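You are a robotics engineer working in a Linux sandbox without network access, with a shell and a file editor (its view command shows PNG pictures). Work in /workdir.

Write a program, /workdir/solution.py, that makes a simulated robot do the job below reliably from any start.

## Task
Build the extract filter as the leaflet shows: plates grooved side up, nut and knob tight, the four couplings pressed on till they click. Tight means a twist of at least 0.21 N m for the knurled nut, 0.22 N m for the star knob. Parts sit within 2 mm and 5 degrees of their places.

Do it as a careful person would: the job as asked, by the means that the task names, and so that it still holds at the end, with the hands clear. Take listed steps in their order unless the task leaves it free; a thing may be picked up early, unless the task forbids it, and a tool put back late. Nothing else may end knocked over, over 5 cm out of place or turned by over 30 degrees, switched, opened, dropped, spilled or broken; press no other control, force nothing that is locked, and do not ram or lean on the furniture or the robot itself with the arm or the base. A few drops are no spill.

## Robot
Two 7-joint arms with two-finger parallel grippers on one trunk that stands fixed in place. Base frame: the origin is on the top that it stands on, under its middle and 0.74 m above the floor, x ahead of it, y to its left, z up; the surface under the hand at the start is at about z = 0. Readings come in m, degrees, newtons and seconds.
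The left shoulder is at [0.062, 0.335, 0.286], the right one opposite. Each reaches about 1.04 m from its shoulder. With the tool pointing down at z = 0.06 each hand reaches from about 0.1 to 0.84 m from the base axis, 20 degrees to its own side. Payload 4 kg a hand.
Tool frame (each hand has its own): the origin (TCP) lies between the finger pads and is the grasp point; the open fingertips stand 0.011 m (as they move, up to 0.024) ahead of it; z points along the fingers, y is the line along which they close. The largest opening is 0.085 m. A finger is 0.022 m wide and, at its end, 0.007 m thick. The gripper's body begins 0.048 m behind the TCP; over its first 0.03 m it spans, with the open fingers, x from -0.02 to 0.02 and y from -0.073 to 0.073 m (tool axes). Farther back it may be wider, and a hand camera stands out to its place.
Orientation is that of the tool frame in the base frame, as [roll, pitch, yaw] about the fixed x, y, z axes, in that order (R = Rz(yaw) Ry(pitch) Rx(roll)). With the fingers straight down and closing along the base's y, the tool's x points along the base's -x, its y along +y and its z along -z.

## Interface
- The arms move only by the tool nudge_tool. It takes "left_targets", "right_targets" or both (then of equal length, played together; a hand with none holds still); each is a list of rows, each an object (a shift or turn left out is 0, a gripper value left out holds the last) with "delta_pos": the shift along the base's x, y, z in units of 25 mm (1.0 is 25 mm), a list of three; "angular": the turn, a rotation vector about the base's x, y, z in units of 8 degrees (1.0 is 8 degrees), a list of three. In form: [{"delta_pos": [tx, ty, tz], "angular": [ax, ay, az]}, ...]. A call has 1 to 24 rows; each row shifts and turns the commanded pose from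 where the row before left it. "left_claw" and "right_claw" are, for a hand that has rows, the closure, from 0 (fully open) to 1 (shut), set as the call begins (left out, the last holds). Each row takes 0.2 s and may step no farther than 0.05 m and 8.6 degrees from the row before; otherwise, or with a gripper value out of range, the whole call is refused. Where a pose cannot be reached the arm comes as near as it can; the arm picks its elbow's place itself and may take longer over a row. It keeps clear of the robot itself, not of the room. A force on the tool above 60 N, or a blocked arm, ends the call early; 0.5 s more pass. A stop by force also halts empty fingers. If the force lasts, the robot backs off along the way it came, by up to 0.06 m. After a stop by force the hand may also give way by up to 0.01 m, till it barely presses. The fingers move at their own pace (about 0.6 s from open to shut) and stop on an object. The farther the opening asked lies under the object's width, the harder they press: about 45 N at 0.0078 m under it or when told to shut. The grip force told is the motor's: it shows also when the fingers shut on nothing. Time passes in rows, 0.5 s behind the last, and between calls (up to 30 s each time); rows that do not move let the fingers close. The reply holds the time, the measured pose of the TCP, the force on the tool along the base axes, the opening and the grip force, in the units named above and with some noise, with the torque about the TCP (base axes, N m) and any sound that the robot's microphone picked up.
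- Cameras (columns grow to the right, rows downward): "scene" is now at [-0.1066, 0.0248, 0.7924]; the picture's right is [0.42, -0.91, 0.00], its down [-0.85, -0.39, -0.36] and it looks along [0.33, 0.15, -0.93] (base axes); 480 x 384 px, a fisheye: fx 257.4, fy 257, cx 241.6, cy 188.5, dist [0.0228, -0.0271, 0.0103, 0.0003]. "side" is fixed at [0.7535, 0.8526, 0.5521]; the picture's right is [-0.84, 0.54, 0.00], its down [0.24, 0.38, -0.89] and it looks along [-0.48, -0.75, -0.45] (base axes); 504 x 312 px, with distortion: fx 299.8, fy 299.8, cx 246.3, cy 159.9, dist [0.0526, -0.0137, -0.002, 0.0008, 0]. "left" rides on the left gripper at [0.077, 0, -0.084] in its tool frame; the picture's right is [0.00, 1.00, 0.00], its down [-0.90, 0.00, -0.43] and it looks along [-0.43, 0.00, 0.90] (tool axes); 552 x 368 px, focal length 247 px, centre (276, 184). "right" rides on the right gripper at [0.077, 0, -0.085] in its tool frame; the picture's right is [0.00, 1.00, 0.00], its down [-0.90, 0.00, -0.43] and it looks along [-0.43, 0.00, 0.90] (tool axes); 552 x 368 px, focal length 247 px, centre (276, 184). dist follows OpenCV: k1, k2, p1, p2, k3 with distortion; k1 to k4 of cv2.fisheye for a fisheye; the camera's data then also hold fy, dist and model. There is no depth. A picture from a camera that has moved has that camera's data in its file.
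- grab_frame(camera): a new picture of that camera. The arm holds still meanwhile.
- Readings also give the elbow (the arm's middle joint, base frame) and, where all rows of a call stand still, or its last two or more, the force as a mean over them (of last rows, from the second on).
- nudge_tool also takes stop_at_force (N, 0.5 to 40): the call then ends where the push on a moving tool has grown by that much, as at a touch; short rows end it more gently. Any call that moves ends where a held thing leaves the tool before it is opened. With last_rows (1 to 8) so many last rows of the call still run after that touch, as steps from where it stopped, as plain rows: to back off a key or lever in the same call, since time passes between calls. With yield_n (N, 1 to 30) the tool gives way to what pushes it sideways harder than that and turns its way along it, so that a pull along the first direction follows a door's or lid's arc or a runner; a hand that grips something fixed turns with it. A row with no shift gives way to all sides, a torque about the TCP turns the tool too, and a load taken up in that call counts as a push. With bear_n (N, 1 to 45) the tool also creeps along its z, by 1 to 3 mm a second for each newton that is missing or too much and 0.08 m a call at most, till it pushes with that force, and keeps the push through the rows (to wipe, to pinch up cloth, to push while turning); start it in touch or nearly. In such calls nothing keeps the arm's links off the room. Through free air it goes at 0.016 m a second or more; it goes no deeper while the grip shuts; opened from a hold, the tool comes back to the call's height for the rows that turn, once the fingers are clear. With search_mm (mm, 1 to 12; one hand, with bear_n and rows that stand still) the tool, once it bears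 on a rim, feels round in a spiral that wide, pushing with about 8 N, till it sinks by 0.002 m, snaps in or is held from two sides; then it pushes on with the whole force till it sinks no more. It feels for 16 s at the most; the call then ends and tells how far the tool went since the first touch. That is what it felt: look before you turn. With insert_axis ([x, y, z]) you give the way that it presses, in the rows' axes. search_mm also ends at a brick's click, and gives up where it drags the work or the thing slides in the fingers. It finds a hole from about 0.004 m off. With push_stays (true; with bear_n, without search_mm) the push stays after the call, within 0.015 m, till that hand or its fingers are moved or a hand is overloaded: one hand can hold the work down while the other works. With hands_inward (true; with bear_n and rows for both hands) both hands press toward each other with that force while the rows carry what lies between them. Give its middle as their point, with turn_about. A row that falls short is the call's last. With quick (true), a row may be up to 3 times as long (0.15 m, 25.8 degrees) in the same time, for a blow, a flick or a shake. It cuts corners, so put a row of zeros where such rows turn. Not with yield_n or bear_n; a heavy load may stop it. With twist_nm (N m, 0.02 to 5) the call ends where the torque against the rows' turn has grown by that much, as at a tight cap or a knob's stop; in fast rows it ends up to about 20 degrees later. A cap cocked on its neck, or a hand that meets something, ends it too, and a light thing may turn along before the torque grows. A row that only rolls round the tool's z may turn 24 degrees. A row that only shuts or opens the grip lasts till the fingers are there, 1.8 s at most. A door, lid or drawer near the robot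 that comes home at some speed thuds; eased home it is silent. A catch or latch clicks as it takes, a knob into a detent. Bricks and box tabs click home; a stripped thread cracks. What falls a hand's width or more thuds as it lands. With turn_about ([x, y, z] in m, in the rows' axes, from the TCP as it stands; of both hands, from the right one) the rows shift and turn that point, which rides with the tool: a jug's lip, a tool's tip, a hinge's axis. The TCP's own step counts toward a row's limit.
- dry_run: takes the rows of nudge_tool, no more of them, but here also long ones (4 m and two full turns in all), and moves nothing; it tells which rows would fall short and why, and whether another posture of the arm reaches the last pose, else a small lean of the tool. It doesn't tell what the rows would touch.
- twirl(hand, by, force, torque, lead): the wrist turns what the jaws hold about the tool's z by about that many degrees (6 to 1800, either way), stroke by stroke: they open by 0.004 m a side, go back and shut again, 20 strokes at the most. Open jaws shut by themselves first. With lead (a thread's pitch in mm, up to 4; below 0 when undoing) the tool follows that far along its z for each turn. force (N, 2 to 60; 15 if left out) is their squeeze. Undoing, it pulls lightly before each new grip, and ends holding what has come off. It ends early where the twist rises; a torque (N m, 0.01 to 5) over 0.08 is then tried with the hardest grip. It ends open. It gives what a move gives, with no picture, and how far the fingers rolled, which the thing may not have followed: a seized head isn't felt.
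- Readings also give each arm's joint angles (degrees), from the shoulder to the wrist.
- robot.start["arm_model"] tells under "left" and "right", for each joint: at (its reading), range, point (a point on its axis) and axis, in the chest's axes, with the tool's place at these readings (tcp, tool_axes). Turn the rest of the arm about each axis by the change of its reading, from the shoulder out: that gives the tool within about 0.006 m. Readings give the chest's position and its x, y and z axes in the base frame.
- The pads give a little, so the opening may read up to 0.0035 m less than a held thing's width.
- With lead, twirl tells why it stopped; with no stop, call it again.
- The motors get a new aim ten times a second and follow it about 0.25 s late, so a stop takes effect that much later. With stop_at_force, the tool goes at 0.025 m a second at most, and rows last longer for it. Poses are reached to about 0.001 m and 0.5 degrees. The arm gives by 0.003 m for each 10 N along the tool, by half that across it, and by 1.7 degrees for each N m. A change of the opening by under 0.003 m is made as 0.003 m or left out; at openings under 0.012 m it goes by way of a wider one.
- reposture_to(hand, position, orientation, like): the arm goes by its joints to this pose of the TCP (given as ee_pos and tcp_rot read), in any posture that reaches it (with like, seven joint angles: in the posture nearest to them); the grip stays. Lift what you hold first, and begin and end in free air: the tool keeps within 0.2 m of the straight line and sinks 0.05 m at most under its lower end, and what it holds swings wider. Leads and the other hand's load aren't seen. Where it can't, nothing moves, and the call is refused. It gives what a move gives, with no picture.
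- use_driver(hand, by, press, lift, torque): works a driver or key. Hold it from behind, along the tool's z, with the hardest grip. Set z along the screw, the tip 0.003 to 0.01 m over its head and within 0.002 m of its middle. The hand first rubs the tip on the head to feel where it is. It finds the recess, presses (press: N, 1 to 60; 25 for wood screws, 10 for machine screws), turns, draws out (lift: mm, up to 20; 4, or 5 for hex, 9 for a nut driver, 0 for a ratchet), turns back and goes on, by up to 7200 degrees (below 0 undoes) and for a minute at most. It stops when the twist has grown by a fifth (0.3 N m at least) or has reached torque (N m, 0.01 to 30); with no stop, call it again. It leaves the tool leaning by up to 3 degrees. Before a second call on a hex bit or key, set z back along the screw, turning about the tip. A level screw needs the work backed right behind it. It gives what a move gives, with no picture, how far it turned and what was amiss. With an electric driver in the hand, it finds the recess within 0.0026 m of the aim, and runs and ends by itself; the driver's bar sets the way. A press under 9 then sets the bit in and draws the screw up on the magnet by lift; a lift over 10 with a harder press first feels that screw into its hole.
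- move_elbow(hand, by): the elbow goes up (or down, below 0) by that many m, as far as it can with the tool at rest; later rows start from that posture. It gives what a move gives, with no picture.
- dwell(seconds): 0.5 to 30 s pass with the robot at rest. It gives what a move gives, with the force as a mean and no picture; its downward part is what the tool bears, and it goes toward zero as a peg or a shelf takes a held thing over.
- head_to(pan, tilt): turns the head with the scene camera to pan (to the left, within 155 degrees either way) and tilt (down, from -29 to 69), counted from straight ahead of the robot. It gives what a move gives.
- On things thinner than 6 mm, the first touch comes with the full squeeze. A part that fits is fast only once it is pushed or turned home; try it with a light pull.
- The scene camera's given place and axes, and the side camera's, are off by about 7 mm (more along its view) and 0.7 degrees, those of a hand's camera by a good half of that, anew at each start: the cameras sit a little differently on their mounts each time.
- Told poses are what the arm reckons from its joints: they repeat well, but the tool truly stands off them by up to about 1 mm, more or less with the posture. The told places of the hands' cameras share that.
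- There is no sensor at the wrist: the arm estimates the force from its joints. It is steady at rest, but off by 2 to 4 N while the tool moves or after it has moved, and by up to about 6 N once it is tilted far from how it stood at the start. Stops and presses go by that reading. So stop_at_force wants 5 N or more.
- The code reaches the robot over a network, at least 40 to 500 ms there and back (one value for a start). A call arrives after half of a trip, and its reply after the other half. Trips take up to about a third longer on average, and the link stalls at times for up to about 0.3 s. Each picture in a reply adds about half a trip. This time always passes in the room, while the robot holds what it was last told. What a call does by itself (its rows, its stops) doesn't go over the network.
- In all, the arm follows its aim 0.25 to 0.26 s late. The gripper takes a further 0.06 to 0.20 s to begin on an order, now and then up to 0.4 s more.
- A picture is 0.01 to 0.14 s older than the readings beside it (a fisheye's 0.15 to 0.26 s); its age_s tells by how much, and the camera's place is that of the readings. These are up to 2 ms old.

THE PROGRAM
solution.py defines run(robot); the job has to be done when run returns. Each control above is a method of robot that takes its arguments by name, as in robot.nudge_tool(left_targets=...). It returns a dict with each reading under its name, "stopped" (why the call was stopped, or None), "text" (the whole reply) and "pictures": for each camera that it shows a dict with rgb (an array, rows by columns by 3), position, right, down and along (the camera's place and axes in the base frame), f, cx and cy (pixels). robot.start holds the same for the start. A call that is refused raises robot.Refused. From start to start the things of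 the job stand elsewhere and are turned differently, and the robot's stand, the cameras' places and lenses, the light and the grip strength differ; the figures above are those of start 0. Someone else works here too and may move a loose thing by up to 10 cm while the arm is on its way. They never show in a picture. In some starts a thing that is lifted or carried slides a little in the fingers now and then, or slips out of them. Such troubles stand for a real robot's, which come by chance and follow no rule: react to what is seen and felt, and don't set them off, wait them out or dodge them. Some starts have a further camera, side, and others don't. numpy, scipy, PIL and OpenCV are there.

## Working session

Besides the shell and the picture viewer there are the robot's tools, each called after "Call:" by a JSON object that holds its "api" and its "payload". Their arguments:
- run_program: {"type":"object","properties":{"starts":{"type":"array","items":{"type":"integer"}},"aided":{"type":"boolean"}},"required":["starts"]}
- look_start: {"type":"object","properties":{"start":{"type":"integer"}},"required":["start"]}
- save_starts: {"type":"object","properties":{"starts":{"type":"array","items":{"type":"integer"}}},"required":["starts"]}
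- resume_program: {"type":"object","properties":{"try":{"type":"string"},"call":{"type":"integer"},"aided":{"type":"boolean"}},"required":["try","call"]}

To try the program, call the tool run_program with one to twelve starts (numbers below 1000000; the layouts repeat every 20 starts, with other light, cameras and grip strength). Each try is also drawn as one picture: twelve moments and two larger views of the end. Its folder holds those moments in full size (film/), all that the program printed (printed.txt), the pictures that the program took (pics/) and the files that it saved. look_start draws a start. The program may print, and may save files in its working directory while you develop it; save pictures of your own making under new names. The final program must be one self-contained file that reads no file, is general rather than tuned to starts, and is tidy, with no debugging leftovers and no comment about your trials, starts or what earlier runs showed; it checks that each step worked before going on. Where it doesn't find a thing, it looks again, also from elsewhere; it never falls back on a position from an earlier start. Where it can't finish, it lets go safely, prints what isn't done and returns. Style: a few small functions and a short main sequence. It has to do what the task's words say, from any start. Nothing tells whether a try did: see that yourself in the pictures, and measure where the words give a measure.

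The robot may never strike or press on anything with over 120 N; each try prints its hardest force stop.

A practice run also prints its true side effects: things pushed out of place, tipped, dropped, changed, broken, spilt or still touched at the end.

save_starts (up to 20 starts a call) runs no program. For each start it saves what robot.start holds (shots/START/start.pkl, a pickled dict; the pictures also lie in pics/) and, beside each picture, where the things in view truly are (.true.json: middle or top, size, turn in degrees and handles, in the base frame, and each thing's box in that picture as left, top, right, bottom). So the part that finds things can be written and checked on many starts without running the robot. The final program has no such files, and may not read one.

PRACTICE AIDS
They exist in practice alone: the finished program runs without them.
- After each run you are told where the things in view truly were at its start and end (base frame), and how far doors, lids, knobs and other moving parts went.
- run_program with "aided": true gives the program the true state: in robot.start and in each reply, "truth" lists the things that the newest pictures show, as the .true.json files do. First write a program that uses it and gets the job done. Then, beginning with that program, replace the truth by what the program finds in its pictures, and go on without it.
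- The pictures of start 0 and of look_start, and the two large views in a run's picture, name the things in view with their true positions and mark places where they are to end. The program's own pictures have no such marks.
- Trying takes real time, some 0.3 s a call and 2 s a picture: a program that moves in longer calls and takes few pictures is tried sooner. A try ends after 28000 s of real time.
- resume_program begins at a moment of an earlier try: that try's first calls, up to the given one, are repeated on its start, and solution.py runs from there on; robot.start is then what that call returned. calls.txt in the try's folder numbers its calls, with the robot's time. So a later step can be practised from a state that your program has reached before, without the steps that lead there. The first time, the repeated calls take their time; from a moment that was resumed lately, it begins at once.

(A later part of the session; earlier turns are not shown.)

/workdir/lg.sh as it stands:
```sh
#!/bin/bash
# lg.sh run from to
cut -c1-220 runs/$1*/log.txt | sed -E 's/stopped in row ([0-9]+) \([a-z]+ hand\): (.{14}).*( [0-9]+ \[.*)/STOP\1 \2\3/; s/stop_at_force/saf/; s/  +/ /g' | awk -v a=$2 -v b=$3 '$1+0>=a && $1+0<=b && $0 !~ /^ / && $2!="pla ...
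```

```bash
cd /workdir; cat src/e_steps.py; cat dev/log.py
```

```text
# ---------------------------------------------------------------- taking parts up and setting them down

TILTS = (0, 15, -15, 30, -30, -35, 40, -40, 50, 55, 60)
EASY, GAPE = 6, 0.018


def lean_of(part, axes):
    """The hand's tilt once the part, taken in this attitude, stands upright."""
    x, _, z = part.axis @ axes
    return round(np.degrees(np.arctan2(x, -z)))


def grip_position(part, axes):
    """The TCP that puts the lowest corner of the fingertips at the part's grip."""
    corner = part.foot + part.kind.tips * part.axis
    corner[2] = max(corner[2], 0.0012) if part.upright() else 0.002
    return corner - axes @ [-0.011 * np.clip(axes[2, 0] / 0.25, -1, 1), 0, tip_reach(part.kind.width)]


def placing(table, hand, seated, lean):
    """Ease and attitude of the best way to hold a part in its seat at that lean."""
    boxes = table.boxes(hand, seated)
    ways = [(hand.ease(grip_position(seated, axes), axes, seated.kind.width + 0.012, boxes), axes)
            for axes in (facing(yaw, lean) for yaw in range(-180, 180, 10))]
    return max(ways, key=lambda way: way[0] + 15 * (way[0] > 5) * np.allclose(way[1], hand.rod_axes))


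def taking(table, parts, ease_after):
    """Ease, hand, part and attitude of the best way to take one of these parts, given the ease of each hand's leans."""
    ways = []
    for hand, part in itertools.product(table.hands, parts):
        boxes = table.boxes(hand, part)
        yaws = range(-180, 180, 10) if part.upright() else bearing(part.axis) + np.array([0, 180])
        for axes in itertools.starmap(facing, itertools.product(yaws, TILTS)):
            after = ease_after(hand, lean_of(part, axes))
            if after > 0:
                ease = hand.ease(grip_position(part, axes), axes, part.kind.width + GAPE, boxes)
                across = max(0, -hand.mirror * part.foot[1] - 0.1)
                ways.append((min(ease, after) + 0.05 * ease - 30 * across, hand, part, axes))
    return max(ways, key=lambda way: way[0], default=(-np.inf,) * 4)


def take(table, hand, part, axes):
    """Looks at the part from above, takes it and lifts it."""
    kind = part.kind
    table.go(hand, grip_position(part, axes) + 0.07 * UP, axes)
    hand.open(kind.width + GAPE)
    picture = hand.look()
    seen = fit(picture, part, 0.008)
    require(seen.match > 0.4, f"the {kind.name} is not where it was")
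    if not seen.upright():
        seen = fit(picture, laid_out(picture, kind, seen.middle()))
        axes = turn("Z", bearing(seen.axis) - bearing(part.axis)) @ axes
    position = grip_position(seen, axes)
    hand.move(position + 0.03 * UP, axes, stop_at_force=TOUCH) and hand.move(position, axes, stop_at_force=TOUCH)
    require(np.linalg.norm(hand.position - position) < 0.003, f"the hand did not get down to the {kind.name}")
    still = fit(hand.look(), seen, 0.006, level=False)
    require(still.match > 0.3 and apart(still, seen) < 0.004, f"the {kind.name} has moved")
    hand.open(kind.width - kind.squeeze)
    table.loose.remove(part)
    hand.hold(seen)
    hand.load.foot[1] = hand.load.axis[1] = 0
    hand.taken_with = axes
    check_grip(hand)
    hand.rise(0.04)


def check_grip(hand):
    kind = hand.load.kind
    if not -0.006 < hand.opening - kind.width < 0.006:
        hand.load = None
        raise Setback(f"the {kind.name} is not in the fingers")


def let_go(hand):
    """Opens the fingers and lifts them clear; gives the part where it was left."""
    part, hand.load = hand.held(), None
    hand.open(part.kind.width + 0.012)
    hand.rise(0.06)
    return part


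def set_down(table, hand, ease_after=None):
    """Puts the held part on a free spot, if asked on the one where it is then taken best."""
    spots = np.array([[x, y, 0, 0] for x in np.arange(0.2, 0.46, 0.04) for y in np.arange(-0.4, 0.41, 0.04)])
    room = distances(table.boxes(hand), spots).min(axis=1) + 0.1 * hand.mirror * spots[:, 1]
    ways = []
    for place, yaw in itertools.product(spots[np.argsort(-room)[:30:3], :3], range(0, 360, 30)):
        axes = turn("Z", yaw) @ hand.taken_with
        part = hand.load.turned(axes)
        position = place - at_height(part.middle(), part.foot[2] - (0 if part.upright() else part.radius()))
        part = part.moved(position)
        ease = min(hand.ease(position, axes, part.kind.width + 0.012, table.boxes(hand)),
                   2000 * (distances(table.boxes(hand), np.array([[*place, part.radius()]])).min() - 0.01))
        if ease > 0 and ease_after and (yaw % 90 == 0 or not part.upright()):
            ways.append((min(ease, taking(table, [part], ease_after)[0]) + 100, position, axes))
        ways.append((ease, position, axes))
    _, position, axes = max(ways, key=lambda way: way[0])
    table.go(hand, position + 0.04 * UP, axes)
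    check_grip(hand)
    hand.move(position, stop_at_force=TOUCH)
    part = let_go(hand)
    table.loose.append(part.moved(-UP * (part.foot[2] - (0 if part.upright() else part.radius()))))


def fetch(table, seated):
    """Takes up a part in a grip that suits its seat, moving it first if it lies awkwardly; gives the hand."""
    kind = seated.kind
    eases = {(hand, lean): placing(table, hand, seated, lean)[0] for hand in table.hands for lean in kind.leans}

    def ease_after(hand, lean):
        return min(eases.get((hand, lean), 0), 12 + abs(lean) / 10)

    for _ in range(3):
        parts = [part for part in table.loose if part.kind is kind]
        require(parts, f"no {kind.name} is to be seen")
        direct = taking(table, parts, ease_after)
        anyhow = direct if direct[0] > EASY else taking(table, parts, lambda hand, lean: 20)
        require(anyhow[0] > -4, f"the {kind.name} is out of reach")
        if direct[0] > min(EASY, anyhow[0] - 3):
            take(table, *direct[1:])
            return direct[1]
        take(table, *anyhow[1:])
        set_down(table, anyhow[1], ease_after)
    raise Setback(f"there is no room to take the {kind.name}")


# ---------------------------------------------------------------- fitting them

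def line_up(table, hand, seat, height):
    """Brings the held part upright over its seat, going by how the camera shows it in the fingers."""
    kind = hand.load.kind
    axes = placing(table, hand, Part(kind, seat), min(kind.leans, key=lambda lean: abs(lean - lean_of(hand.load, np.eye(3)))))[1]
    table.go(hand, at_height(seat, height + 0.02) - axes @ hand.load.foot, axes)
    check_grip(hand)
    seen = fit(hand.look(), hand.held(), 0.006, level=False)
    if seen.match > 0.35:
        hand.hold(seen)
    hand.move(at_height(seat, height + 0.012) - axes @ hand.load.foot, axes)


def lower(hand, seat, ledges):
    """Lowers the held part over the rod, slowly past each ledge, and feels for the hole where it catches."""
    stages = [stage for ledge in ledges for stage in ((ledge + 0.008, 0.045), (ledge + 0.005, 0.002),
                                                      (ledge + 0.002, 0.002), (ledge - 0.004, 0.001))]
    for height, step in stages + [(seat[2], 0.045)] * 2:
        if hand.held().foot[2] > height + 0.0015 and not hand.carry(at_height(seat, height), step):
            if hand.held().foot[2] > seat[2] + 0.002:
                hand.feel(8)
                seat = at_height(hand.held().foot, seat[2])
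    check_grip(hand)
    return hand.held().foot[2] < seat[2] + 0.004


def bring_to_rod(table, kind, height):
    """Fetches a part and lines it up over the rod; gives the hand and the seat."""
    hand = fetch(table, Part(kind, at_height(table.rod, height)))
    seat = at_height(hand.rod, height - min(0, kind.tips - 0.001))
    line_up(table, hand, seat, ROD_TIP)
    return hand, seat


def slide_on(table, kind, height, ledges):
    hand, seat = bring_to_rod(table, kind, height)
    require(lower(hand, seat, ledges), f"the {kind.name} did not go down to its place")
    return hand


def push_down(hand, top):
    """Lets go of a disc that sticks askew on the rod, and follows it down with the fingertips."""
    require(hand.held().foot[2] < SHOULDER - 0.006, f"the {hand.load.kind.name} did not pass the rod's shoulder")
    disc, hand.load = hand.held(), None
    hand.open(0.07)
    hand.rise(0.025)
    hand.open(0.04)
    fingertips = Part(replace(disc.kind, width=0.04, tips=0.001), at_height(disc.foot, top))
    position = grip_position(fingertips, hand.axes)
    hand.move(position, stop_at_force=TOUCH)
    seated = hand.position[2] < position[2] + 0.003
    hand.rise(0.06)
    require(seated, f"the {disc.kind.name} hangs on the rod")


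def stack(table, kind):
    height = STACK_SEAT + sum(done.height for done in KIT[:len(KIT) - len(table.to_do)])
    hand, seat = bring_to_rod(table, kind, height + 0.001)
    if lower(hand, seat, (SHOULDER,)):
        let_go(hand)
    else:
        push_down(hand, height + kind.height)
    table.fixed.append(part_box(Part(kind, at_height(table.rod, height))))


def tighten(hand):
    """Screws the held part down till the twist rises."""
    kind, start, turned = hand.load.kind, hand.position, 0
    hand.load = None
    for _ in range(6):
        hand.read(hand.robot.twirl(hand=hand.side, by=1080, lead=1, torque=0.34))
        turned += hand.reply.get("fingers rolled", 0)
        if "twist" in str(hand.reply["stopped"]):
            break
        hand.move(at_height(hand.position, start[2] - min(0.004, turned / 500000)), stop_at_force=TOUCH)
    tight = "twist" in str(hand.reply["stopped"])
    hand.rise(0.08)
    require(tight, f"the {kind.name} did not get tight")


def screw_nut(table, kind):
    tighten(slide_on(table, kind, SHOULDER - 0.004, (SHOULDER,)))


def set_bell(table, kind):
    let_go(slide_on(table, kind, BASE_TOP, ()))
    table.fixed += [box(table.rod, 0.15, kind.circles[0][0]), box(table.rod, 0.2, 0.02)]


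def set_washer(table, kind):
    let_go(slide_on(table, kind, BASE_TOP + BELL.height + 0.001, (ROD_TIP,)))


def screw_knob(table, kind):
    tighten(slide_on(table, kind, ROD_TIP - 0.002, ()))


def press_on(table, kind):
    """Presses a coupling onto its spigot till it clicks."""
    seated = Part(kind, at_height(table.rod + PORTS[kind] * table.along, PORT_SEAT))
    hand = fetch(table, seated)
    seat = at_height(hand.rod + PORTS[kind] * table.along, PORT_SEAT)
    line_up(table, hand, seat, SPIGOT_TOP)
    hand.sounds = ""
    hand.carry(at_height(seat, SPIGOT_TOP + 0.003))
    hand.carry(at_height(seat, PORT_SEAT + 0.004), 0.002)
    for force in (30, 45):
        if "snap" not in hand.sounds:
            hand.feel(force)
    require("snap" in hand.sounds, f"the {kind.name} did not click")
    let_go(hand)
    table.fixed.append(part_box(seated))


STEPS = {**dict.fromkeys(STACK, stack), NUT: screw_nut, BELL: set_bell, WASHER: set_washer, KNOB: screw_knob,
         **dict.fromkeys(PORTS, press_on)}


def clear_hands(table):
    """Sets down whatever a hand still holds and parks both."""
    for hand in table.hands:
        if hand.position[2] < 0.3:
            hand.move(hand.position + 0.08 * UP, stop_at_force=20)
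        if hand.load:
            set_down(table, hand)
        table.park(hand)
        hand.open(WIDEST)


def persist(table, step, *arguments):
    """Does a step; after a setback it looks at the table anew and begins again."""
    for attempt in range(5):
        try:
            if attempt:
                clear_hands(table)
                if table.loose:
                    table.survey()
            return step(table, *arguments)
        except (Setback, table.hands[0].robot.Refused) as setback:
            print("Setback:", setback)
    raise Setback("giving up")


def run(robot):
    table = Table(robot)
    try:
        persist(table, Table.get_bearings)
        for kind in KIT:
            persist(table, STEPS[kind], kind)
            table.to_do.remove(kind)
    except Setback:
        print("Not fitted:", ", ".join(kind.name for kind in table.to_do))
    persist(table, clear_hands)


# ---- development logging
np.set_printoptions(suppress=True, precision=4, linewidth=200)
import time as _time
_LOG = open('log.txt', 'w'); _N = [0]
def _log(*a): print(_N[0], *a, file=_LOG, flush=True)
def _wrap(owner, name, show):
    f = getattr(owner, name) if not isinstance(owner, dict) else owner[name]
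    def g(*a, **k):
        r = f(*a, **k); _log(name, *show(r, *a, **k)); return r
    owner.__setitem__(name, g) if isinstance(owner, dict) else setattr(owner, name, g)
def _yt(ax): return 'yaw %d tilt %d' % (bearing(ax[:, 1]) - 90, np.degrees(np.arctan2(ax[2, 0], -ax[2, 2])))
def _st(h):
    r = h.reply; s = h.side
    return [s[0], r['time_s'], h.position, _yt(h.axes), 'F', r[s + '_contact_force'], 'op', h.opening, ('foot %s' % h.held().foot) if h.load else '', str(r['stopped'] or '')[:60], r.get('heard', '')]
_wrap(Hand, 'play', lambda r, h, rows, **k: _st(h) + [len(rows), list(k)])
_wrap(Hand, 'reposture', lambda r, h, *a: _st(h) + [h.joints])
_wrap(Hand, 'travel', lambda r, h, p, ax, b: [h.joints, h.posture(p, ax)[0].round()])
_G = globals()
_wrap(_G, 'taking', lambda r, t, parts, e: [round(r[0], 1)] + ([r[1].side, r[2].kind.name, r[2].foot, _yt(r[3])] if np.isfinite(r[0]) else []))
_wrap(_G, 'placing', lambda r, t, h, s, l: [h.side, round(r[0], 1), _yt(r[1])])
_wrap(_G, 'calibrate', lambda r, h, *a: [h.side, h.mount[:3] * 1000, np.degrees(h.mount[3:]), bearing(r)])
_wrap(Table, 'sight_rod', lambda r, t, h, p: [h.side, h.rod])
_wrap(_G, 'gather', lambda r, *a: ['\n   %s %s %d %.2f' % (p.kind.name, p.foot, bearing(p.axis), p.match) for p in r])
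_wrap(_G, 'furniture', lambda r, *a: [np.array(r)[[0, 2] + list(range(12, len(r)))]])
_fit = fit
def fit(picture, part, *a, **k):
    import sys
    r = _fit(picture, part, *a, **k); who = sys._getframe(1).f_code.co_name
    if who not in ('spot', 'calibrate', '<listcomp>'):
        _log('fit', who, part.kind.name, r.foot, 'shift mm', ((r.foot - part.foot) * 1000).round(1), 'match %.2f' % r.match)
        im = picture.rgb[:, :, ::-1].copy(); cv2.polylines(im, [(picture.outline(r) * 16).astype('i4')], True, (255, 0, 255), 1, cv2.LINE_AA, 4)
        cv2.imwrite('fit_%03d.jpg' % _N[0], im)
    return r
_run = run
def run(robot):
    class Counting:
        def __getattr__(s, n):
            f = getattr(robot, n)
            if n in ('start', 'Refused'): return f
            def g(**k):
                _N[0] += 1; r = f(**k)
                if n == 'twirl': _log('twirl', r.get('fingers rolled'), r['stopped'], r[k['hand'] + '_ee_pos'], r.get('heard', ''))
                return r
            return g
    _print = print
    def p(*a, **k):
        if 'file' not in k: _print(_N[0], *a); _print(_N[0], '!!!', *a, file=_LOG, flush=True)
        else: _print(*a, **k)
    _G['print'] = p
    _run(Counting())
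```

```bash
cd /workdir; for s in 1 4 5 7; do echo == $s; grep -n '!!!' runs/021_start$s/log.txt | cut -c1-120; grep -A4 furniture runs/021_start$s/log.txt | cut -c1-150| head -5; done; ls runs/021_start5 | head -30; ls runs/021_start5/film
```

```text
== 1
390:293 !!! Setback: the left hand did not reach its place
452:337 !!! Setback: the right hand did not reach its place
502:369 !!! Setback: the right hand did not reach its place
554:406 !!! Setback: no green plate is to be seen
594:430 !!! Setback: no green plate is to be seen
595:430 !!! Not fitted: green plate, filter pad, pressure disc, knurled nut, bell, sealing washer, star knob, gauge, dra
24 furniture [[ 0.3    -1.1     1.      0.      1.      0.5     0.      0.17  ]
 [ 0.63   -0.02    1.      0.      0.15    0.21    0.      0.03  ]
 [ 0.2463  0.2951  0.9648  0.2631  0.0803  0.1248  0.      0.006 ]]
24 placing right 13.0 yaw -20 tilt 49
25 play r 50.3 [0.297  0.0088 0.2301] yaw -109 tilt 0 F [0.2, 0.0, 2.3] op 0.0851    11 []
== 4
307:228 !!! Setback: the hand did not get down to the orange plate
612:464 !!! Setback: the right hand did not reach its place
660:496 !!! Setback: the right hand did not reach its place
720:540 !!! Setback: the right hand did not reach its place
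768:571 !!! Setback: the right hand did not reach its place
828:614 !!! Setback: the right hand did not reach its place
829:614 !!! Not fitted: sealing washer, star knob, gauge, drain cap, red tail, blue tail
22 furniture [[ 0.3    -0.985   1.      0.      1.      0.5     0.      0.17  ]
 [ 0.64    0.11    1.      0.      0.15    0.21    0.      0.03  ]
 [ 0.3417  0.4679  0.1104  0.9939  0.1273  0.0803  0.      0.006 ]]
22 placing right 17.8 yaw -20 tilt 49
23 play r 35.3 [0.2937 0.1093 0.2291] yaw -109 tilt 0 F [-2.0, -0.2, 1.6] op 0.0853    10 []
== 5
468:334 !!! Setback: the right hand did not reach its place
526:375 !!! Setback: the right hand did not reach its place
572:404 !!! Setback: the right hand did not reach its place
630:445 !!! Setback: the right hand did not reach its place
676:474 !!! Setback: the right hand did not reach its place
677:474 !!! Not fitted: pressure disc, knurled nut, bell, sealing washer, star knob, gauge, drain cap, red tail, blue ta
24 furniture [[ 0.3    -1.09    1.      0.      1.      0.5     0.      0.17  ]
 [ 0.64    0.0125  1.      0.      0.15    0.2075  0.      0.03  ]
 [ 0.28    0.2975  1.      0.      0.08    0.1225  0.      0.006 ]]
24 placing right 11.9 yaw -9 tilt 49
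25 play r 41.5 [0.2878 0.0023 0.229 ] yaw -99 tilt 0 F [0.0, 0.8, 1.1] op 0.0853    11 []
== 7
361:269 !!! Setback: the right hand did not reach its place
421:310 !!! Setback: the right hand did not reach its place
468:338 !!! Setback: the right hand did not reach its place
527:378 !!! Setback: the right hand did not reach its place
574:406 !!! Setback: the right hand did not reach its place
575:406 !!! Not fitted: green plate, filter pad, pressure disc, knurled nut, bell, sealing washer, star knob, gauge, dra
24 furniture [[ 0.3    -1.09    1.      0.      1.      0.5     0.      0.17  ]
 [ 0.645  -0.0125  1.      0.      0.15    0.2125  0.      0.03  ]
 [ 0.3019  0.3154  0.9029  0.4299  0.081   0.1247  0.      0.006 ]]
24 placing right 13.0 yaw -20 tilt 49
25 play r 42.2 [0.2901 0.0112 0.2295] yaw -110 tilt 0 F [0.4, 1.4, 0.4] op 0.0853    12 []
calls.txt
film
film.png
fit_045.jpg
fit_066.jpg
fit_076.jpg
fit_079.jpg
fit_089.jpg
fit_102.jpg
fit_105.jpg
fit_111.jpg
fit_124.jpg
fit_127.jpg
fit_133.jpg
fit_146.jpg
fit_149.jpg
fit_155.jpg
fit_172.jpg
fit_175.jpg
fit_184.jpg
fit_201.jpg
fit_204.jpg
fit_210.jpg
fit_227.jpg
fit_230.jpg
fit_236.jpg
fit_253.jpg
fit_256.jpg
fit_262.jpg
fit_276.jpg
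00_0s.png
01_33s.png
02_62s.png
03_103s.png
04_134s.png
05_193s.png
06_244s.png
07_340s.png
08_420s.png
09_578s.png
10_677s.png
11_782s.png
```

```bash
cd /workdir; ./lg.sh 021_start5 320 340; echo; ./lg.sh 021_start7 258 272; echo; ./lg.sh 021_start4 455 466; echo;  ./lg.sh 021_start4 218 229; echo; ./lg.sh 021_start1 275 296
```

```text
320 play r 547.5 [0.2994 0.0084 0.2552] yaw -10 tilt 50 F [-1.4, -0.4, 0.3] op 0.0565 foot [0.2913 0.0098 0.2376] 10 []
321 play r 548.3 [0.2981 0.0088 0.2162] yaw -10 tilt 50 F [-0.7, -1.3, 1.0] op 0.0565 foot [0.29 0.0104 0.1986] 1 []
321 travel [ 21.1 46.2 -20.1 78.5 -21.8 92.1 136.4] [ 32. 44. -0. 79. -31. 97. 145.]
322 fit line_up filter pad [0.2898 0.0106 0.1986] shift mm [-0.2 0.3 0. ] match 0.67
323 play r 549.2 [0.3 0.0084 0.209 ] yaw -9 tilt 50 F [-0.6, -0.5, 0.2] op 0.0565 foot [0.2917 0.01 0.1914] 1 []
324 play r 552.1 [0.2988 0.0082 0.1499] yaw -9 tilt 50 F [-0.2, 0.4, 0.0] op 0.0565 foot [0.2905 0.0098 0.1323] 2 ['saf']
325 play r 553.1 [0.2988 0.0083 0.1481] yaw -9 tilt 50 F [-0.4, 0.4, -0.8] op 0.0565 foot [0.2905 0.0099 0.1305] 2 ['saf']
326 play r 554.0 [0.299 0.0082 0.1436] yaw -9 tilt 50 F [0.5, 0.0, -0.4] op 0.0565 foot [0.2907 0.0098 0.126 ] 2 ['saf']
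327 play r 555.8 [0.2992 0.0086 0.1395] yaw -9 tilt 50 F [0.5, -1.1, 0.0] op 0.0565 foot [0.2909 0.0102 0.1219] 6 ['saf']
328 play r 557.0 [0.2994 0.0086 0.1249] yaw -9 tilt 50 F [0.1, -1.3, 0.4] op 0.0565 foot [0.2911 0.0102 0.1073] 1 ['saf']
329 play r 557.9 [0.2993 0.0085 0.1247] yaw -9 tilt 50 F [0.1, -1.0, 0.7] op 0.0698 1 ['right_claw']
330 play r 559.1 [0.2993 0.0088 0.1849] yaw -9 tilt 49 F [-1.8, -0.5, -0.7] op 0.0698 2 []
330 taking 5.3 right pressure disc [ 0.1851 -0.488 0. ] yaw 50 tilt 49
330 taking 22.0 right pressure disc [ 0.1851 -0.488 0. ] yaw -190 tilt -40
331 play r 560.0 [0.2999 0.0083 0.2132] yaw -9 tilt 49 F [-0.8, -1.4, -0.3] op 0.0698 1 []
332 play r 565.6 [ 0.1886 -0.4887 0.2136] yaw -190 tilt -39 F [0.7, -1.1, 0.2] op 0.0698 24 []
333 play r 566.8 [ 0.1895 -0.487 0.1435] yaw -190 tilt -38 F [0.7, 0.4, 2.5] op 0.0698 STOP3 the force on t 3 []
334 play r 567.7 [ 0.1893 -0.4868 0.1406] yaw -191 tilt -39 F [-0.1, 0.4, 2.7] op 0.0706 STOP2 the force on t 2 []
334 !!! Setback: the right hand did not reach its place
335 play l 568.7 [0.3409 0.5596 0.3992] yaw 89 tilt 12 F [-1.0, 0.1, 1.3] op 0.085 1 ['left_claw']
336 play r 572.5 [ 0.189 -0.4871 0.221 ] yaw -191 tilt -39 F [-0.5, -0.5, -1.4] op 0.0698 2 ['saf']
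337 play r 573.3 [ 0.1889 -0.4866 0.2363] yaw -191 tilt -39 F [0.3, 0.1, -0.5] op 0.0698 1 []
338 play r 577.7 [ 0.3398 -0.5602 0.3995] yaw -89 tilt 11 F [-0.5, -0.7, 1.6] op 0.0698 19 []
339 play r 578.4 [ 0.34 -0.5589 0.3994] yaw -89 tilt 12 F [-1.0, -0.6, 1.6] op 0.0698 1 []
339 travel [-26.5 13. 26.7 77. -13.1 101.1 141.8] [-46. 13. -0. 76. -8. 100. 136.]
340 play r 579.4 [ 0.34 -0.5593 0.3994] yaw -89 tilt 12 F [-0.9, -0.2, 1.8] op 0.0853 1 ['right_claw']

258 play r 462.5 [0.2997 0.008 0.1473] yaw -19 tilt 49 F [1.2, 1.4, 1.6] op 0.0559 foot [0.2915 0.0114 0.1301] 2 ['saf']
259 play r 463.5 [0.2987 0.0081 0.1441] yaw -19 tilt 49 F [1.0, 1.0, 1.4] op 0.0559 foot [0.2905 0.0115 0.1269] 2 ['saf']
260 play r 465.3 [0.2987 0.0081 0.138 ] yaw -19 tilt 49 F [1.1, 1.2, 2.0] op 0.0559 foot [0.2905 0.0115 0.1208] 6 ['saf']
261 play r 467.0 [0.2982 0.0078 0.111 ] yaw -19 tilt 49 F [2.4, -0.2, 1.4] op 0.0559 foot [0.29 0.0112 0.0938] 1 ['saf']
262 play r 468.2 [0.2982 0.0078 0.111 ] yaw -19 tilt 49 F [2.4, -0.2, 1.3] op 0.0697 1 ['right_claw']
263 play r 469.2 [0.2981 0.0072 0.1711] yaw -19 tilt 49 F [2.1, 1.0, 0.9] op 0.0697 2 []
263 taking 2.6 left green plate [ 0.1847 -0.5025 0. ] yaw 70 tilt 49
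263 taking 21.8 right green plate [ 0.1847 -0.5025 0. ] yaw -170 tilt -40
264 play r 470.4 [0.2987 0.0076 0.2287] yaw -19 tilt 49 F [1.6, 0.3, 1.8] op 0.0699 2 []
265 play r 475.8 [ 0.1887 -0.5021 0.2276] yaw -170 tilt -39 F [1.9, 0.1, 0.7] op 0.0697 24 []
266 play r 477.0 [ 0.1883 -0.5016 0.3302] yaw -170 tilt -39 F [1.3, 1.5, 0.6] op 0.0699 3 []
267 reposture r 480.8 [ 0.1885 -0.5014 0.2998] yaw -169 tilt -40 F [0.1, 0.7, 0.8] op 0.0697 [-22.4 11.4 0.8 109.6 20.5 94. 28.5]
268 play r 482.5 [ 0.1886 -0.5005 0.1425] yaw -170 tilt -39 F [1.6, 3.0, 6.1] op 0.0699 STOP5 the force on t 5 []
269 play r 483.5 [ 0.1873 -0.4988 0.1382] yaw -170 tilt -39 F [0.8, 2.2, 3.5] op 0.0756 STOP2 the force on t 2 []
269 !!! Setback: the right hand did not reach its place
270 play l 484.5 [0.3406 0.56 0.4001] yaw 89 tilt 12 F [0.8, 0.4, 0.0] op 0.0848 1 ['left_claw']
271 play r 488.3 [ 0.1864 -0.498 0.2189] yaw -170 tilt -39 F [-0.7, 0.5, 0.9] op 0.0756 2 ['saf']
272 play r 489.1 [ 0.1873 -0.4982 0.2338] yaw -170 tilt -39 F [-0.4, 1.7, 0.7] op 0.0756 1 []

455 play r 992.2 [0.291 0.1083 0.1754] yaw -59 tilt 29 F [-0.6, -0.6, 1.2] op 0.03 foot [0.2914 0.1104 0.0281] 4 ['saf']
456 play r 993.2 [0.291 0.1084 0.1754] yaw -59 tilt 29 F [-0.8, -0.4, 1.8] op 0.0399 1 ['right_claw']
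457 play r 994.2 [0.2905 0.1081 0.2357] yaw -60 tilt 29 F [-0.9, -1.3, 0.3] op 0.0399 2 []
457 taking 10.5 right sealing washer [ 0.3663 -0.4237 0. ] yaw 30 tilt 14
458 play r 995.1 [0.2907 0.1086 0.2631] yaw -60 tilt 29 F [-0.5, 0.1, 1.4] op 0.0399 1 []
460 play r 1004.6 [ 0.3619 -0.4261 0.262 ] yaw 29 tilt 15 F [1.7, 0.8, 0.8] op 0.0399 42 []
461 play r 1005.6 [ 0.362 -0.4261 0.3303] yaw 29 tilt 15 F [0.2, -1.7, 0.0] op 0.0399 2 []
462 reposture r 1009.2 [ 0.3622 -0.4249 0.3128] yaw 29 tilt 14 F [-0.4, -1.5, 1.5] op 0.0399 [ -6.9 10.1 2.2 96.2 8.9 85.5 -142.7]
463 play r 1010.8 [ 0.369 -0.4272 0.1698] yaw 29 tilt 14 F [-1.4, 2.6, 2.4] op 0.0412 STOP5 the force on t 5 []
464 play r 1011.9 [ 0.3677 -0.4187 0.1475] yaw 30 tilt 14 F [-5.7, 11.2, 2.8] op 0.0588 STOP2 the force on t 2 []
464 !!! Setback: the right hand did not reach its place
465 play l 1012.9 [0.341 0.5597 0.4003] yaw -269 tilt 11 F [-2.0, 0.5, -1.2] op 0.0853 1 ['left_claw']
466 play r 1016.6 [ 0.3707 -0.4244 0.2285] yaw 30 tilt 13 F [1.0, -2.3, 0.7] op 0.0481 2 ['saf']

220 play l 393.1 [0.3396 0.5592 0.3988] yaw 89 tilt 12 F [-1.7, -0.6, -1.5] op 0.0699 50 []
221 play l 393.9 [0.3403 0.5604 0.4 ] yaw 89 tilt 12 F [-1.7, -0.5, -1.3] op 0.0699 1 []
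221 travel [-55.3 13.3 -11.7 75.8 -6.2 99.6 133.3] [-46. 13. 0. 76. -8. 100. 136.]
223 play r 400.8 [0.3902 0.065 0.3158] yaw -160 tilt 0 F [0.6, -1.1, 1.0] op 0.0699 29 []
224 play r 402.6 [0.3906 0.0643 0.0902] yaw -160 tilt 0 F [-0.1, -1.4, 1.5] op 0.0699 5 []
224 travel [ 47. 41.2 -4.7 89.4 4. 49.8 -33.2] [ 50. 41. -0. 90. -0. 50. -30.]
225 play r 403.5 [0.3907 0.0643 0.0903] yaw -160 tilt 0 F [-0.2, -1.4, 1.5] op 0.076 1 ['right_claw']
226 fit take orange plate [0.3905 0.065 0. ] shift mm [0. 0.6 0. ] match 1.00
227 play r 405.8 [0.391 0.0644 0.0509] yaw -160 tilt 0 F [-0.9, -0.2, 3.2] op 0.076 1 ['saf']
228 play r 407.6 [0.3906 0.0659 0.024 ] yaw -159 tilt 0 F [-2.0, -1.2, 5.8] op 0.076 1 ['saf']
228 !!! Setback: the hand did not get down to the orange plate
229 play l 408.7 [0.3403 0.5604 0.4 ] yaw 89 tilt 12 F [-1.8, -0.4, -1.3] op 0.0848 1 ['left_claw']

275 play r 568.3 [0.2974 0.0072 0.2167] yaw -20 tilt 50 F [1.6, 2.1, 3.3] op 0.0575 foot [0.29 0.0098 0.1996] 1 []
275 travel [ 25.8 41.2 -5.3 85.8 -33.1 89.5 140.5] [ 29. 41. -0. 86. -35. 91. 143.]
276 fit line_up filter pad [0.2897 0.009 0.1997] shift mm [-0.3 -0.9 0. ] match 0.62
277 play r 570.0 [0.2973 0.0075 0.2077] yaw -20 tilt 50 F [1.3, 0.1, 3.1] op 0.0575 foot [0.2896 0.0093 0.1906] 1 []
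278 play r 573.2 [0.2975 0.0072 0.1505] yaw -20 tilt 50 F [3.5, 1.8, 3.2] op 0.0575 foot [0.2898 0.009 0.1334] 2 ['saf']
279 play r 574.5 [0.2974 0.0079 0.1472] yaw -20 tilt 50 F [0.8, 1.9, 3.3] op 0.0575 foot [0.2897 0.0097 0.1301] 2 ['saf']
280 play r 575.8 [0.2975 0.0079 0.1435] yaw -20 tilt 50 F [0.8, 1.3, 1.6] op 0.0575 foot [0.2898 0.0097 0.1265] 2 ['saf']
281 play r 577.9 [0.2977 0.0081 0.1383] yaw -20 tilt 50 F [2.7, 0.8, 2.8] op 0.0575 foot [0.29 0.0099 0.1212] 6 ['saf']
282 play r 579.5 [0.2979 0.0079 0.1317] yaw -20 tilt 50 F [0.6, 0.6, 0.3] op 0.0575 foot [0.2902 0.0097 0.1146] STOP1 the force on t 1 ['saf']
283 play r 594.1 [0.297 0.0077 0.1047] yaw -22 tilt 50 F [2.8, -0.3, 2.1] op 0.0575 foot [0.2893 0.0098 0.0877] STOP2 it sank and be 2 ['bear_n', 'search_mm', 'insert_axis']
284 play r 595.6 [0.2969 0.0077 0.1046] yaw -22 tilt 50 F [2.4, -0.1, 1.2] op 0.0704 1 ['right_claw']
285 play r 596.9 [0.2971 0.0079 0.1648] yaw -22 tilt 50 F [0.8, 0.4, -1.2] op 0.0704 2 []
285 taking 6.8 left green plate [ 0.2419 -0.354 0. ] yaw 80 tilt 49
286 play r 598.3 [0.2967 0.0072 0.2248] yaw -22 tilt 50 F [0.4, 0.4, 1.7] op 0.0704 2 []
288 play r 605.4 [ 0.3401 -0.5602 0.3986] yaw -90 tilt 12 F [3.8, -0.7, 0.6] op 0.0704 26 []
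289 play r 606.5 [ 0.3405 -0.5597 0.4 ] yaw -90 tilt 12 F [4.0, -0.3, 0.9] op 0.0704 1 []
289 travel [-27.2 13. 25.9 76.8 -13. 101.1 141.5] [-46. 13. -0. 76. -8. 100. 136.]
291 play l 616.0 [ 0.2442 -0.3479 0.2618] yaw 79 tilt 50 F [2.5, -1.3, 3.6] op 0.0704 38 []
292 play l 617.4 [ 0.246 -0.3545 0.2551] yaw 78 tilt 51 F [-0.2, 3.1, 2.5] op 0.0699 STOP3 the force on t 4 []
293 play l 619.0 [ 0.2427 -0.3571 0.2549] yaw 79 tilt 53 F [2.1, 3.8, 4.3] op 0.072 STOP3 the force on t 4 []
293 !!! Setback: the left hand did not reach its place
294 play l 623.1 [ 0.2423 -0.3574 0.3338] yaw 79 tilt 54 F [-0.4, 2.9, -1.7] op 0.0713 2 ['saf']
296 play l 632.5 [0.3394 0.5589 0.3988] yaw 89 tilt 12 F [0.0, 0.1, -0.3] op 0.0713 38 []
```

View /workdir/runs/021_start5/film.png

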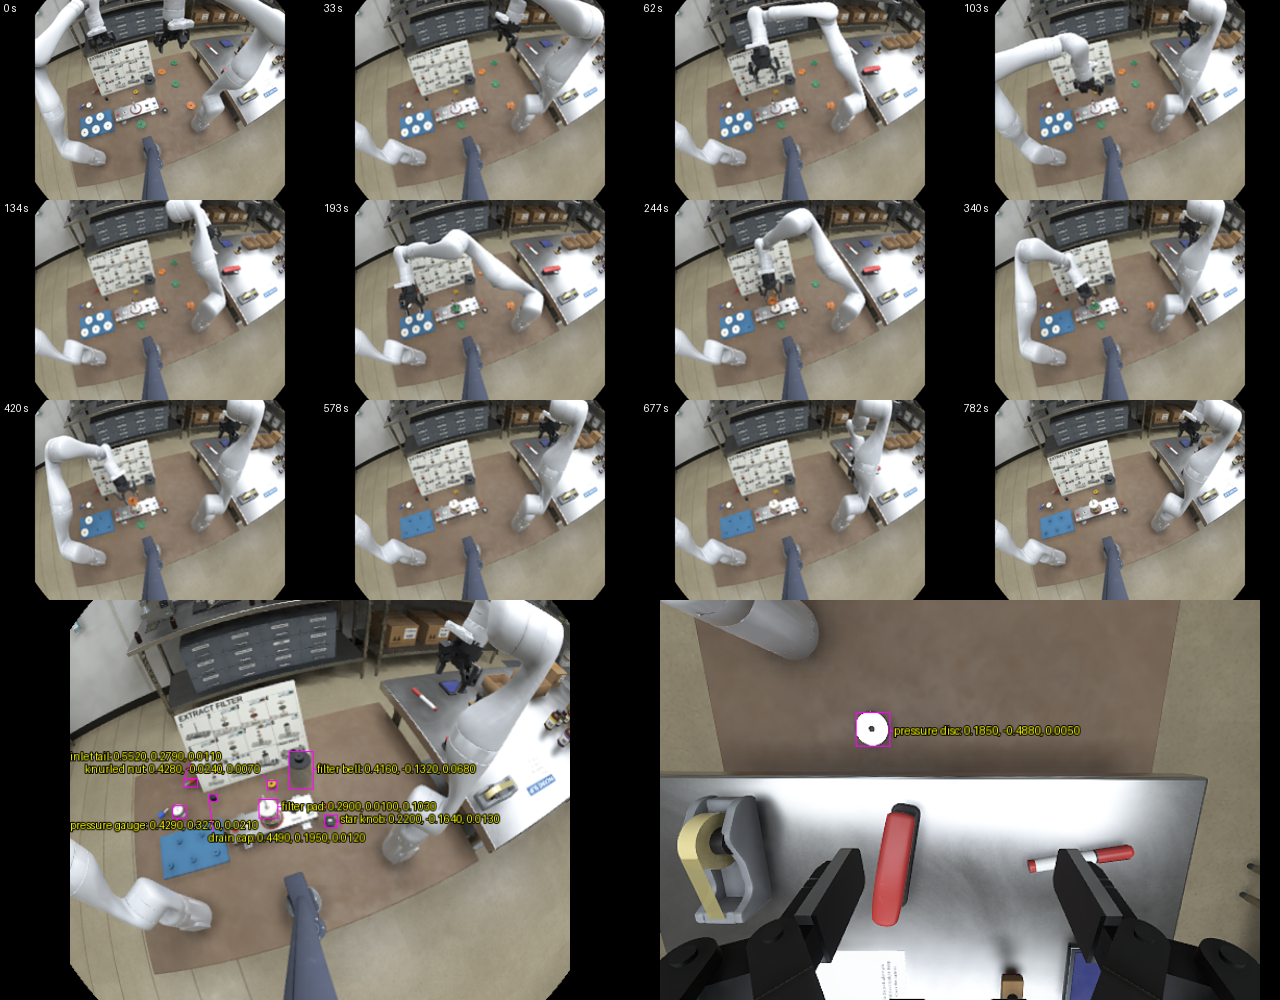

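```bash
cd /workdir; sed -n '/^29[0-3]/,+3p' runs/021_start1/calls.txt | cut -c1-300 | head -20; cat runs/021_start1/printed.txt | cut -c1-400; grep -n gather -A22 runs/021_start1/log.txt | cut -c1-80 | sed -n '24,110p' | grep -v play
```

```text
290 612.3 s nudge_tool
291 616.0 s nudge_tool
292 617.4 s nudge_tool
293 619.0 s nudge_tool
293 Setback: the left hand did not reach its place
337 Setback: the right hand did not reach its place
369 Setback: the right hand did not reach its place
406 Setback: no green plate is to be seen
430 Setback: no green plate is to be seen
430 Not fitted: green plate, filter pad, pressure disc, knurled nut, bell, sealing washer, star knob, gauge, drain cap, red tail, blue tail
--
97:71 gather 
98-   red tail [0.5162 0.4712 0.011 ] -49 1.00 
99-   gauge [ 0.3965  0.4965 -0.    ] 0 1.00 
100-   filter pad [0.1782 0.3711 0.017 ] 0 1.00 
101-   filter pad [0.2672 0.3504 0.017 ] 0 1.00 
102-   filter pad [0.2014 0.2857 0.017 ] 0 1.00 
103-   sealing washer [ 0.3336 -0.2816  0.    ] 0 1.00 
104-   green plate [ 0.2419 -0.354   0.    ] 0 1.00 
105-   pressure disc [ 0.3506 -0.3725  0.    ] 0 1.00 
106-   green plate [ 0.4852 -0.3754  0.    ] 0 1.00 
107-   filter pad [0.2909 0.2655 0.017 ] 0 1.00 
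108-   filter pad [0.2256 0.2016 0.017 ] 0 1.00 
109-   orange plate [0.3928 0.0606 0.    ] 0 1.00 
110-   green plate [ 0.045  -0.1979  0.    ] 0 1.00 
111-   orange plate [ 0.201  -0.1567  0.    ] 0 1.00 
112-   bell [ 0.3775 -0.204   0.    ] 0 1.00 
113-   star knob [ 0.4053 -0.0502 -0.    ] 0 1.00 
114-   drain cap [ 0.4761  0.2677 -0.    ] 0 1.00 
115-   knurled nut [ 0.1551 -0.0343  0.    ] 0 1.00 
116-   blue tail [0.527  0.2882 0.011 ] 102 0.98
117-71 placing left 12.3 yaw 20 tilt 49
118-71 placing right 13.0 yaw -20 tilt 49
119-71 taking 10.0 left green plate [ 0.045  -0.1979  0.    ] yaw 20 tilt 49
--
430:331 gather 
431-   drain cap [ 0.4748  0.2684 -0.    ] 0 1.00 
432-   blue tail [0.5279 0.2875 0.011 ] 105 1.00 
433-   knurled nut [ 0.1554 -0.0329  0.    ] 0 1.00 
434-   gauge [ 0.3959  0.4972 -0.    ] 0 1.00 
435-   filter pad [0.1781 0.3713 0.017 ] 0 1.00 
436-   red tail [0.5157 0.471  0.011 ] -48 1.00 
437-   green plate [ 0.1475 -0.3977  0.    ] 0 1.00 
438-   pressure disc [ 0.2826 -0.4468  0.    ] 0 1.00 
439-   star knob [ 0.3535 -0.0602 -0.    ] 0 0.88 
440-   sealing washer [ 0.1734 -0.2137  0.    ] 0 1.00 
441-   bell [0.103  0.0324 0.    ] 0 0.90
442-331 placing left 14.0 yaw 20 tilt 49
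443-331 placing right 14.8 yaw -20 tilt 49
444-331 taking 0.9 right green plate [ 0.1475 -0.3977  0.    ] yaw 40 tilt 49
445-331 taking 21.4 right green plate [ 0.1475 -0.3977  0.    ] yaw -230 tilt -4
449-335 reposture r 700.7 [ 0.1498 -0.4009  0.3002] yaw -230 tilt -39 F [2.2, -2
452-337 !!! Setback: the right hand did not reach its place
--
480:363 gather 
481-   gauge [ 0.3965  0.4965 -0.    ] 0 1.00 
482-   filter pad [0.178  0.3708 0.017 ] 0 1.00 
483-   red tail [0.5162 0.4714 0.011 ] -49 1.00 
484-   drain cap [ 0.4756  0.2678 -0.    ] 0 1.00 
485-   blue tail [0.5277 0.2874 0.011 ] 105 0.92 
486-   knurled nut [ 0.1554 -0.0342  0.    ] 0 1.00 
487-   green plate [ 0.0873 -0.4232  0.    ] 0 1.00 
488-   sealing washer [ 0.1741 -0.2132  0.    ] 0 1.00 
489-   bell [ 0.2168 -0.1601  0.    ] 0 0.90 
490-   star knob [ 0.3541 -0.0572 -0.    ] 0 0.71 
491-   pressure disc [ 0.4038  0.5281 -0.    ] 0 0.54
492-363 placing left 14.0 yaw 20 tilt 49
493-363 placing right 14.8 yaw -20 tilt 49
494-363 taking -0.1 right green plate [ 0.0873 -0.4232  0.    ] yaw 0 tilt 49
495-363 taking 21.0 right green plate [ 0.0873 -0.4232  0.    ] yaw -230 tilt -4
499-367 reposture r 762.2 [ 0.0904 -0.4257  0.3001] yaw -229 tilt -40 F [3.8, -0
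502-369 !!! Setback: the right hand did not reach its place
--
542:406 gather 
543-   knurled nut [ 0.1555 -0.0327  0.    ] 0 1.00 
544-   drain cap [ 0.4744  0.2684 -0.    ] 0 1.00 
545-   blue tail [0.5277 0.2875 0.011 ] 105 1.00 
546-   gauge [ 0.3957  0.4971 -0.    ] 0 1.00 
547-   filter pad [0.178  0.3713 0.017 ] 0 1.00 
548-   red tail [0.5155 0.4707 0.011 ] -48 1.00 
549-   sealing washer [ 0.1745 -0.2132 -0.    ] 0 1.00 
550-   star knob [ 0.3535 -0.0604 -0.    ] 0 0.88 
551-   bell [0.103  0.0323 0.    ] 0 0.90
552-406 placing left 14.0 yaw 20 tilt 49
553-406 placing right 14.8 yaw -20 tilt 49
554-406 !!! Setback: no green plate is to be seen
```

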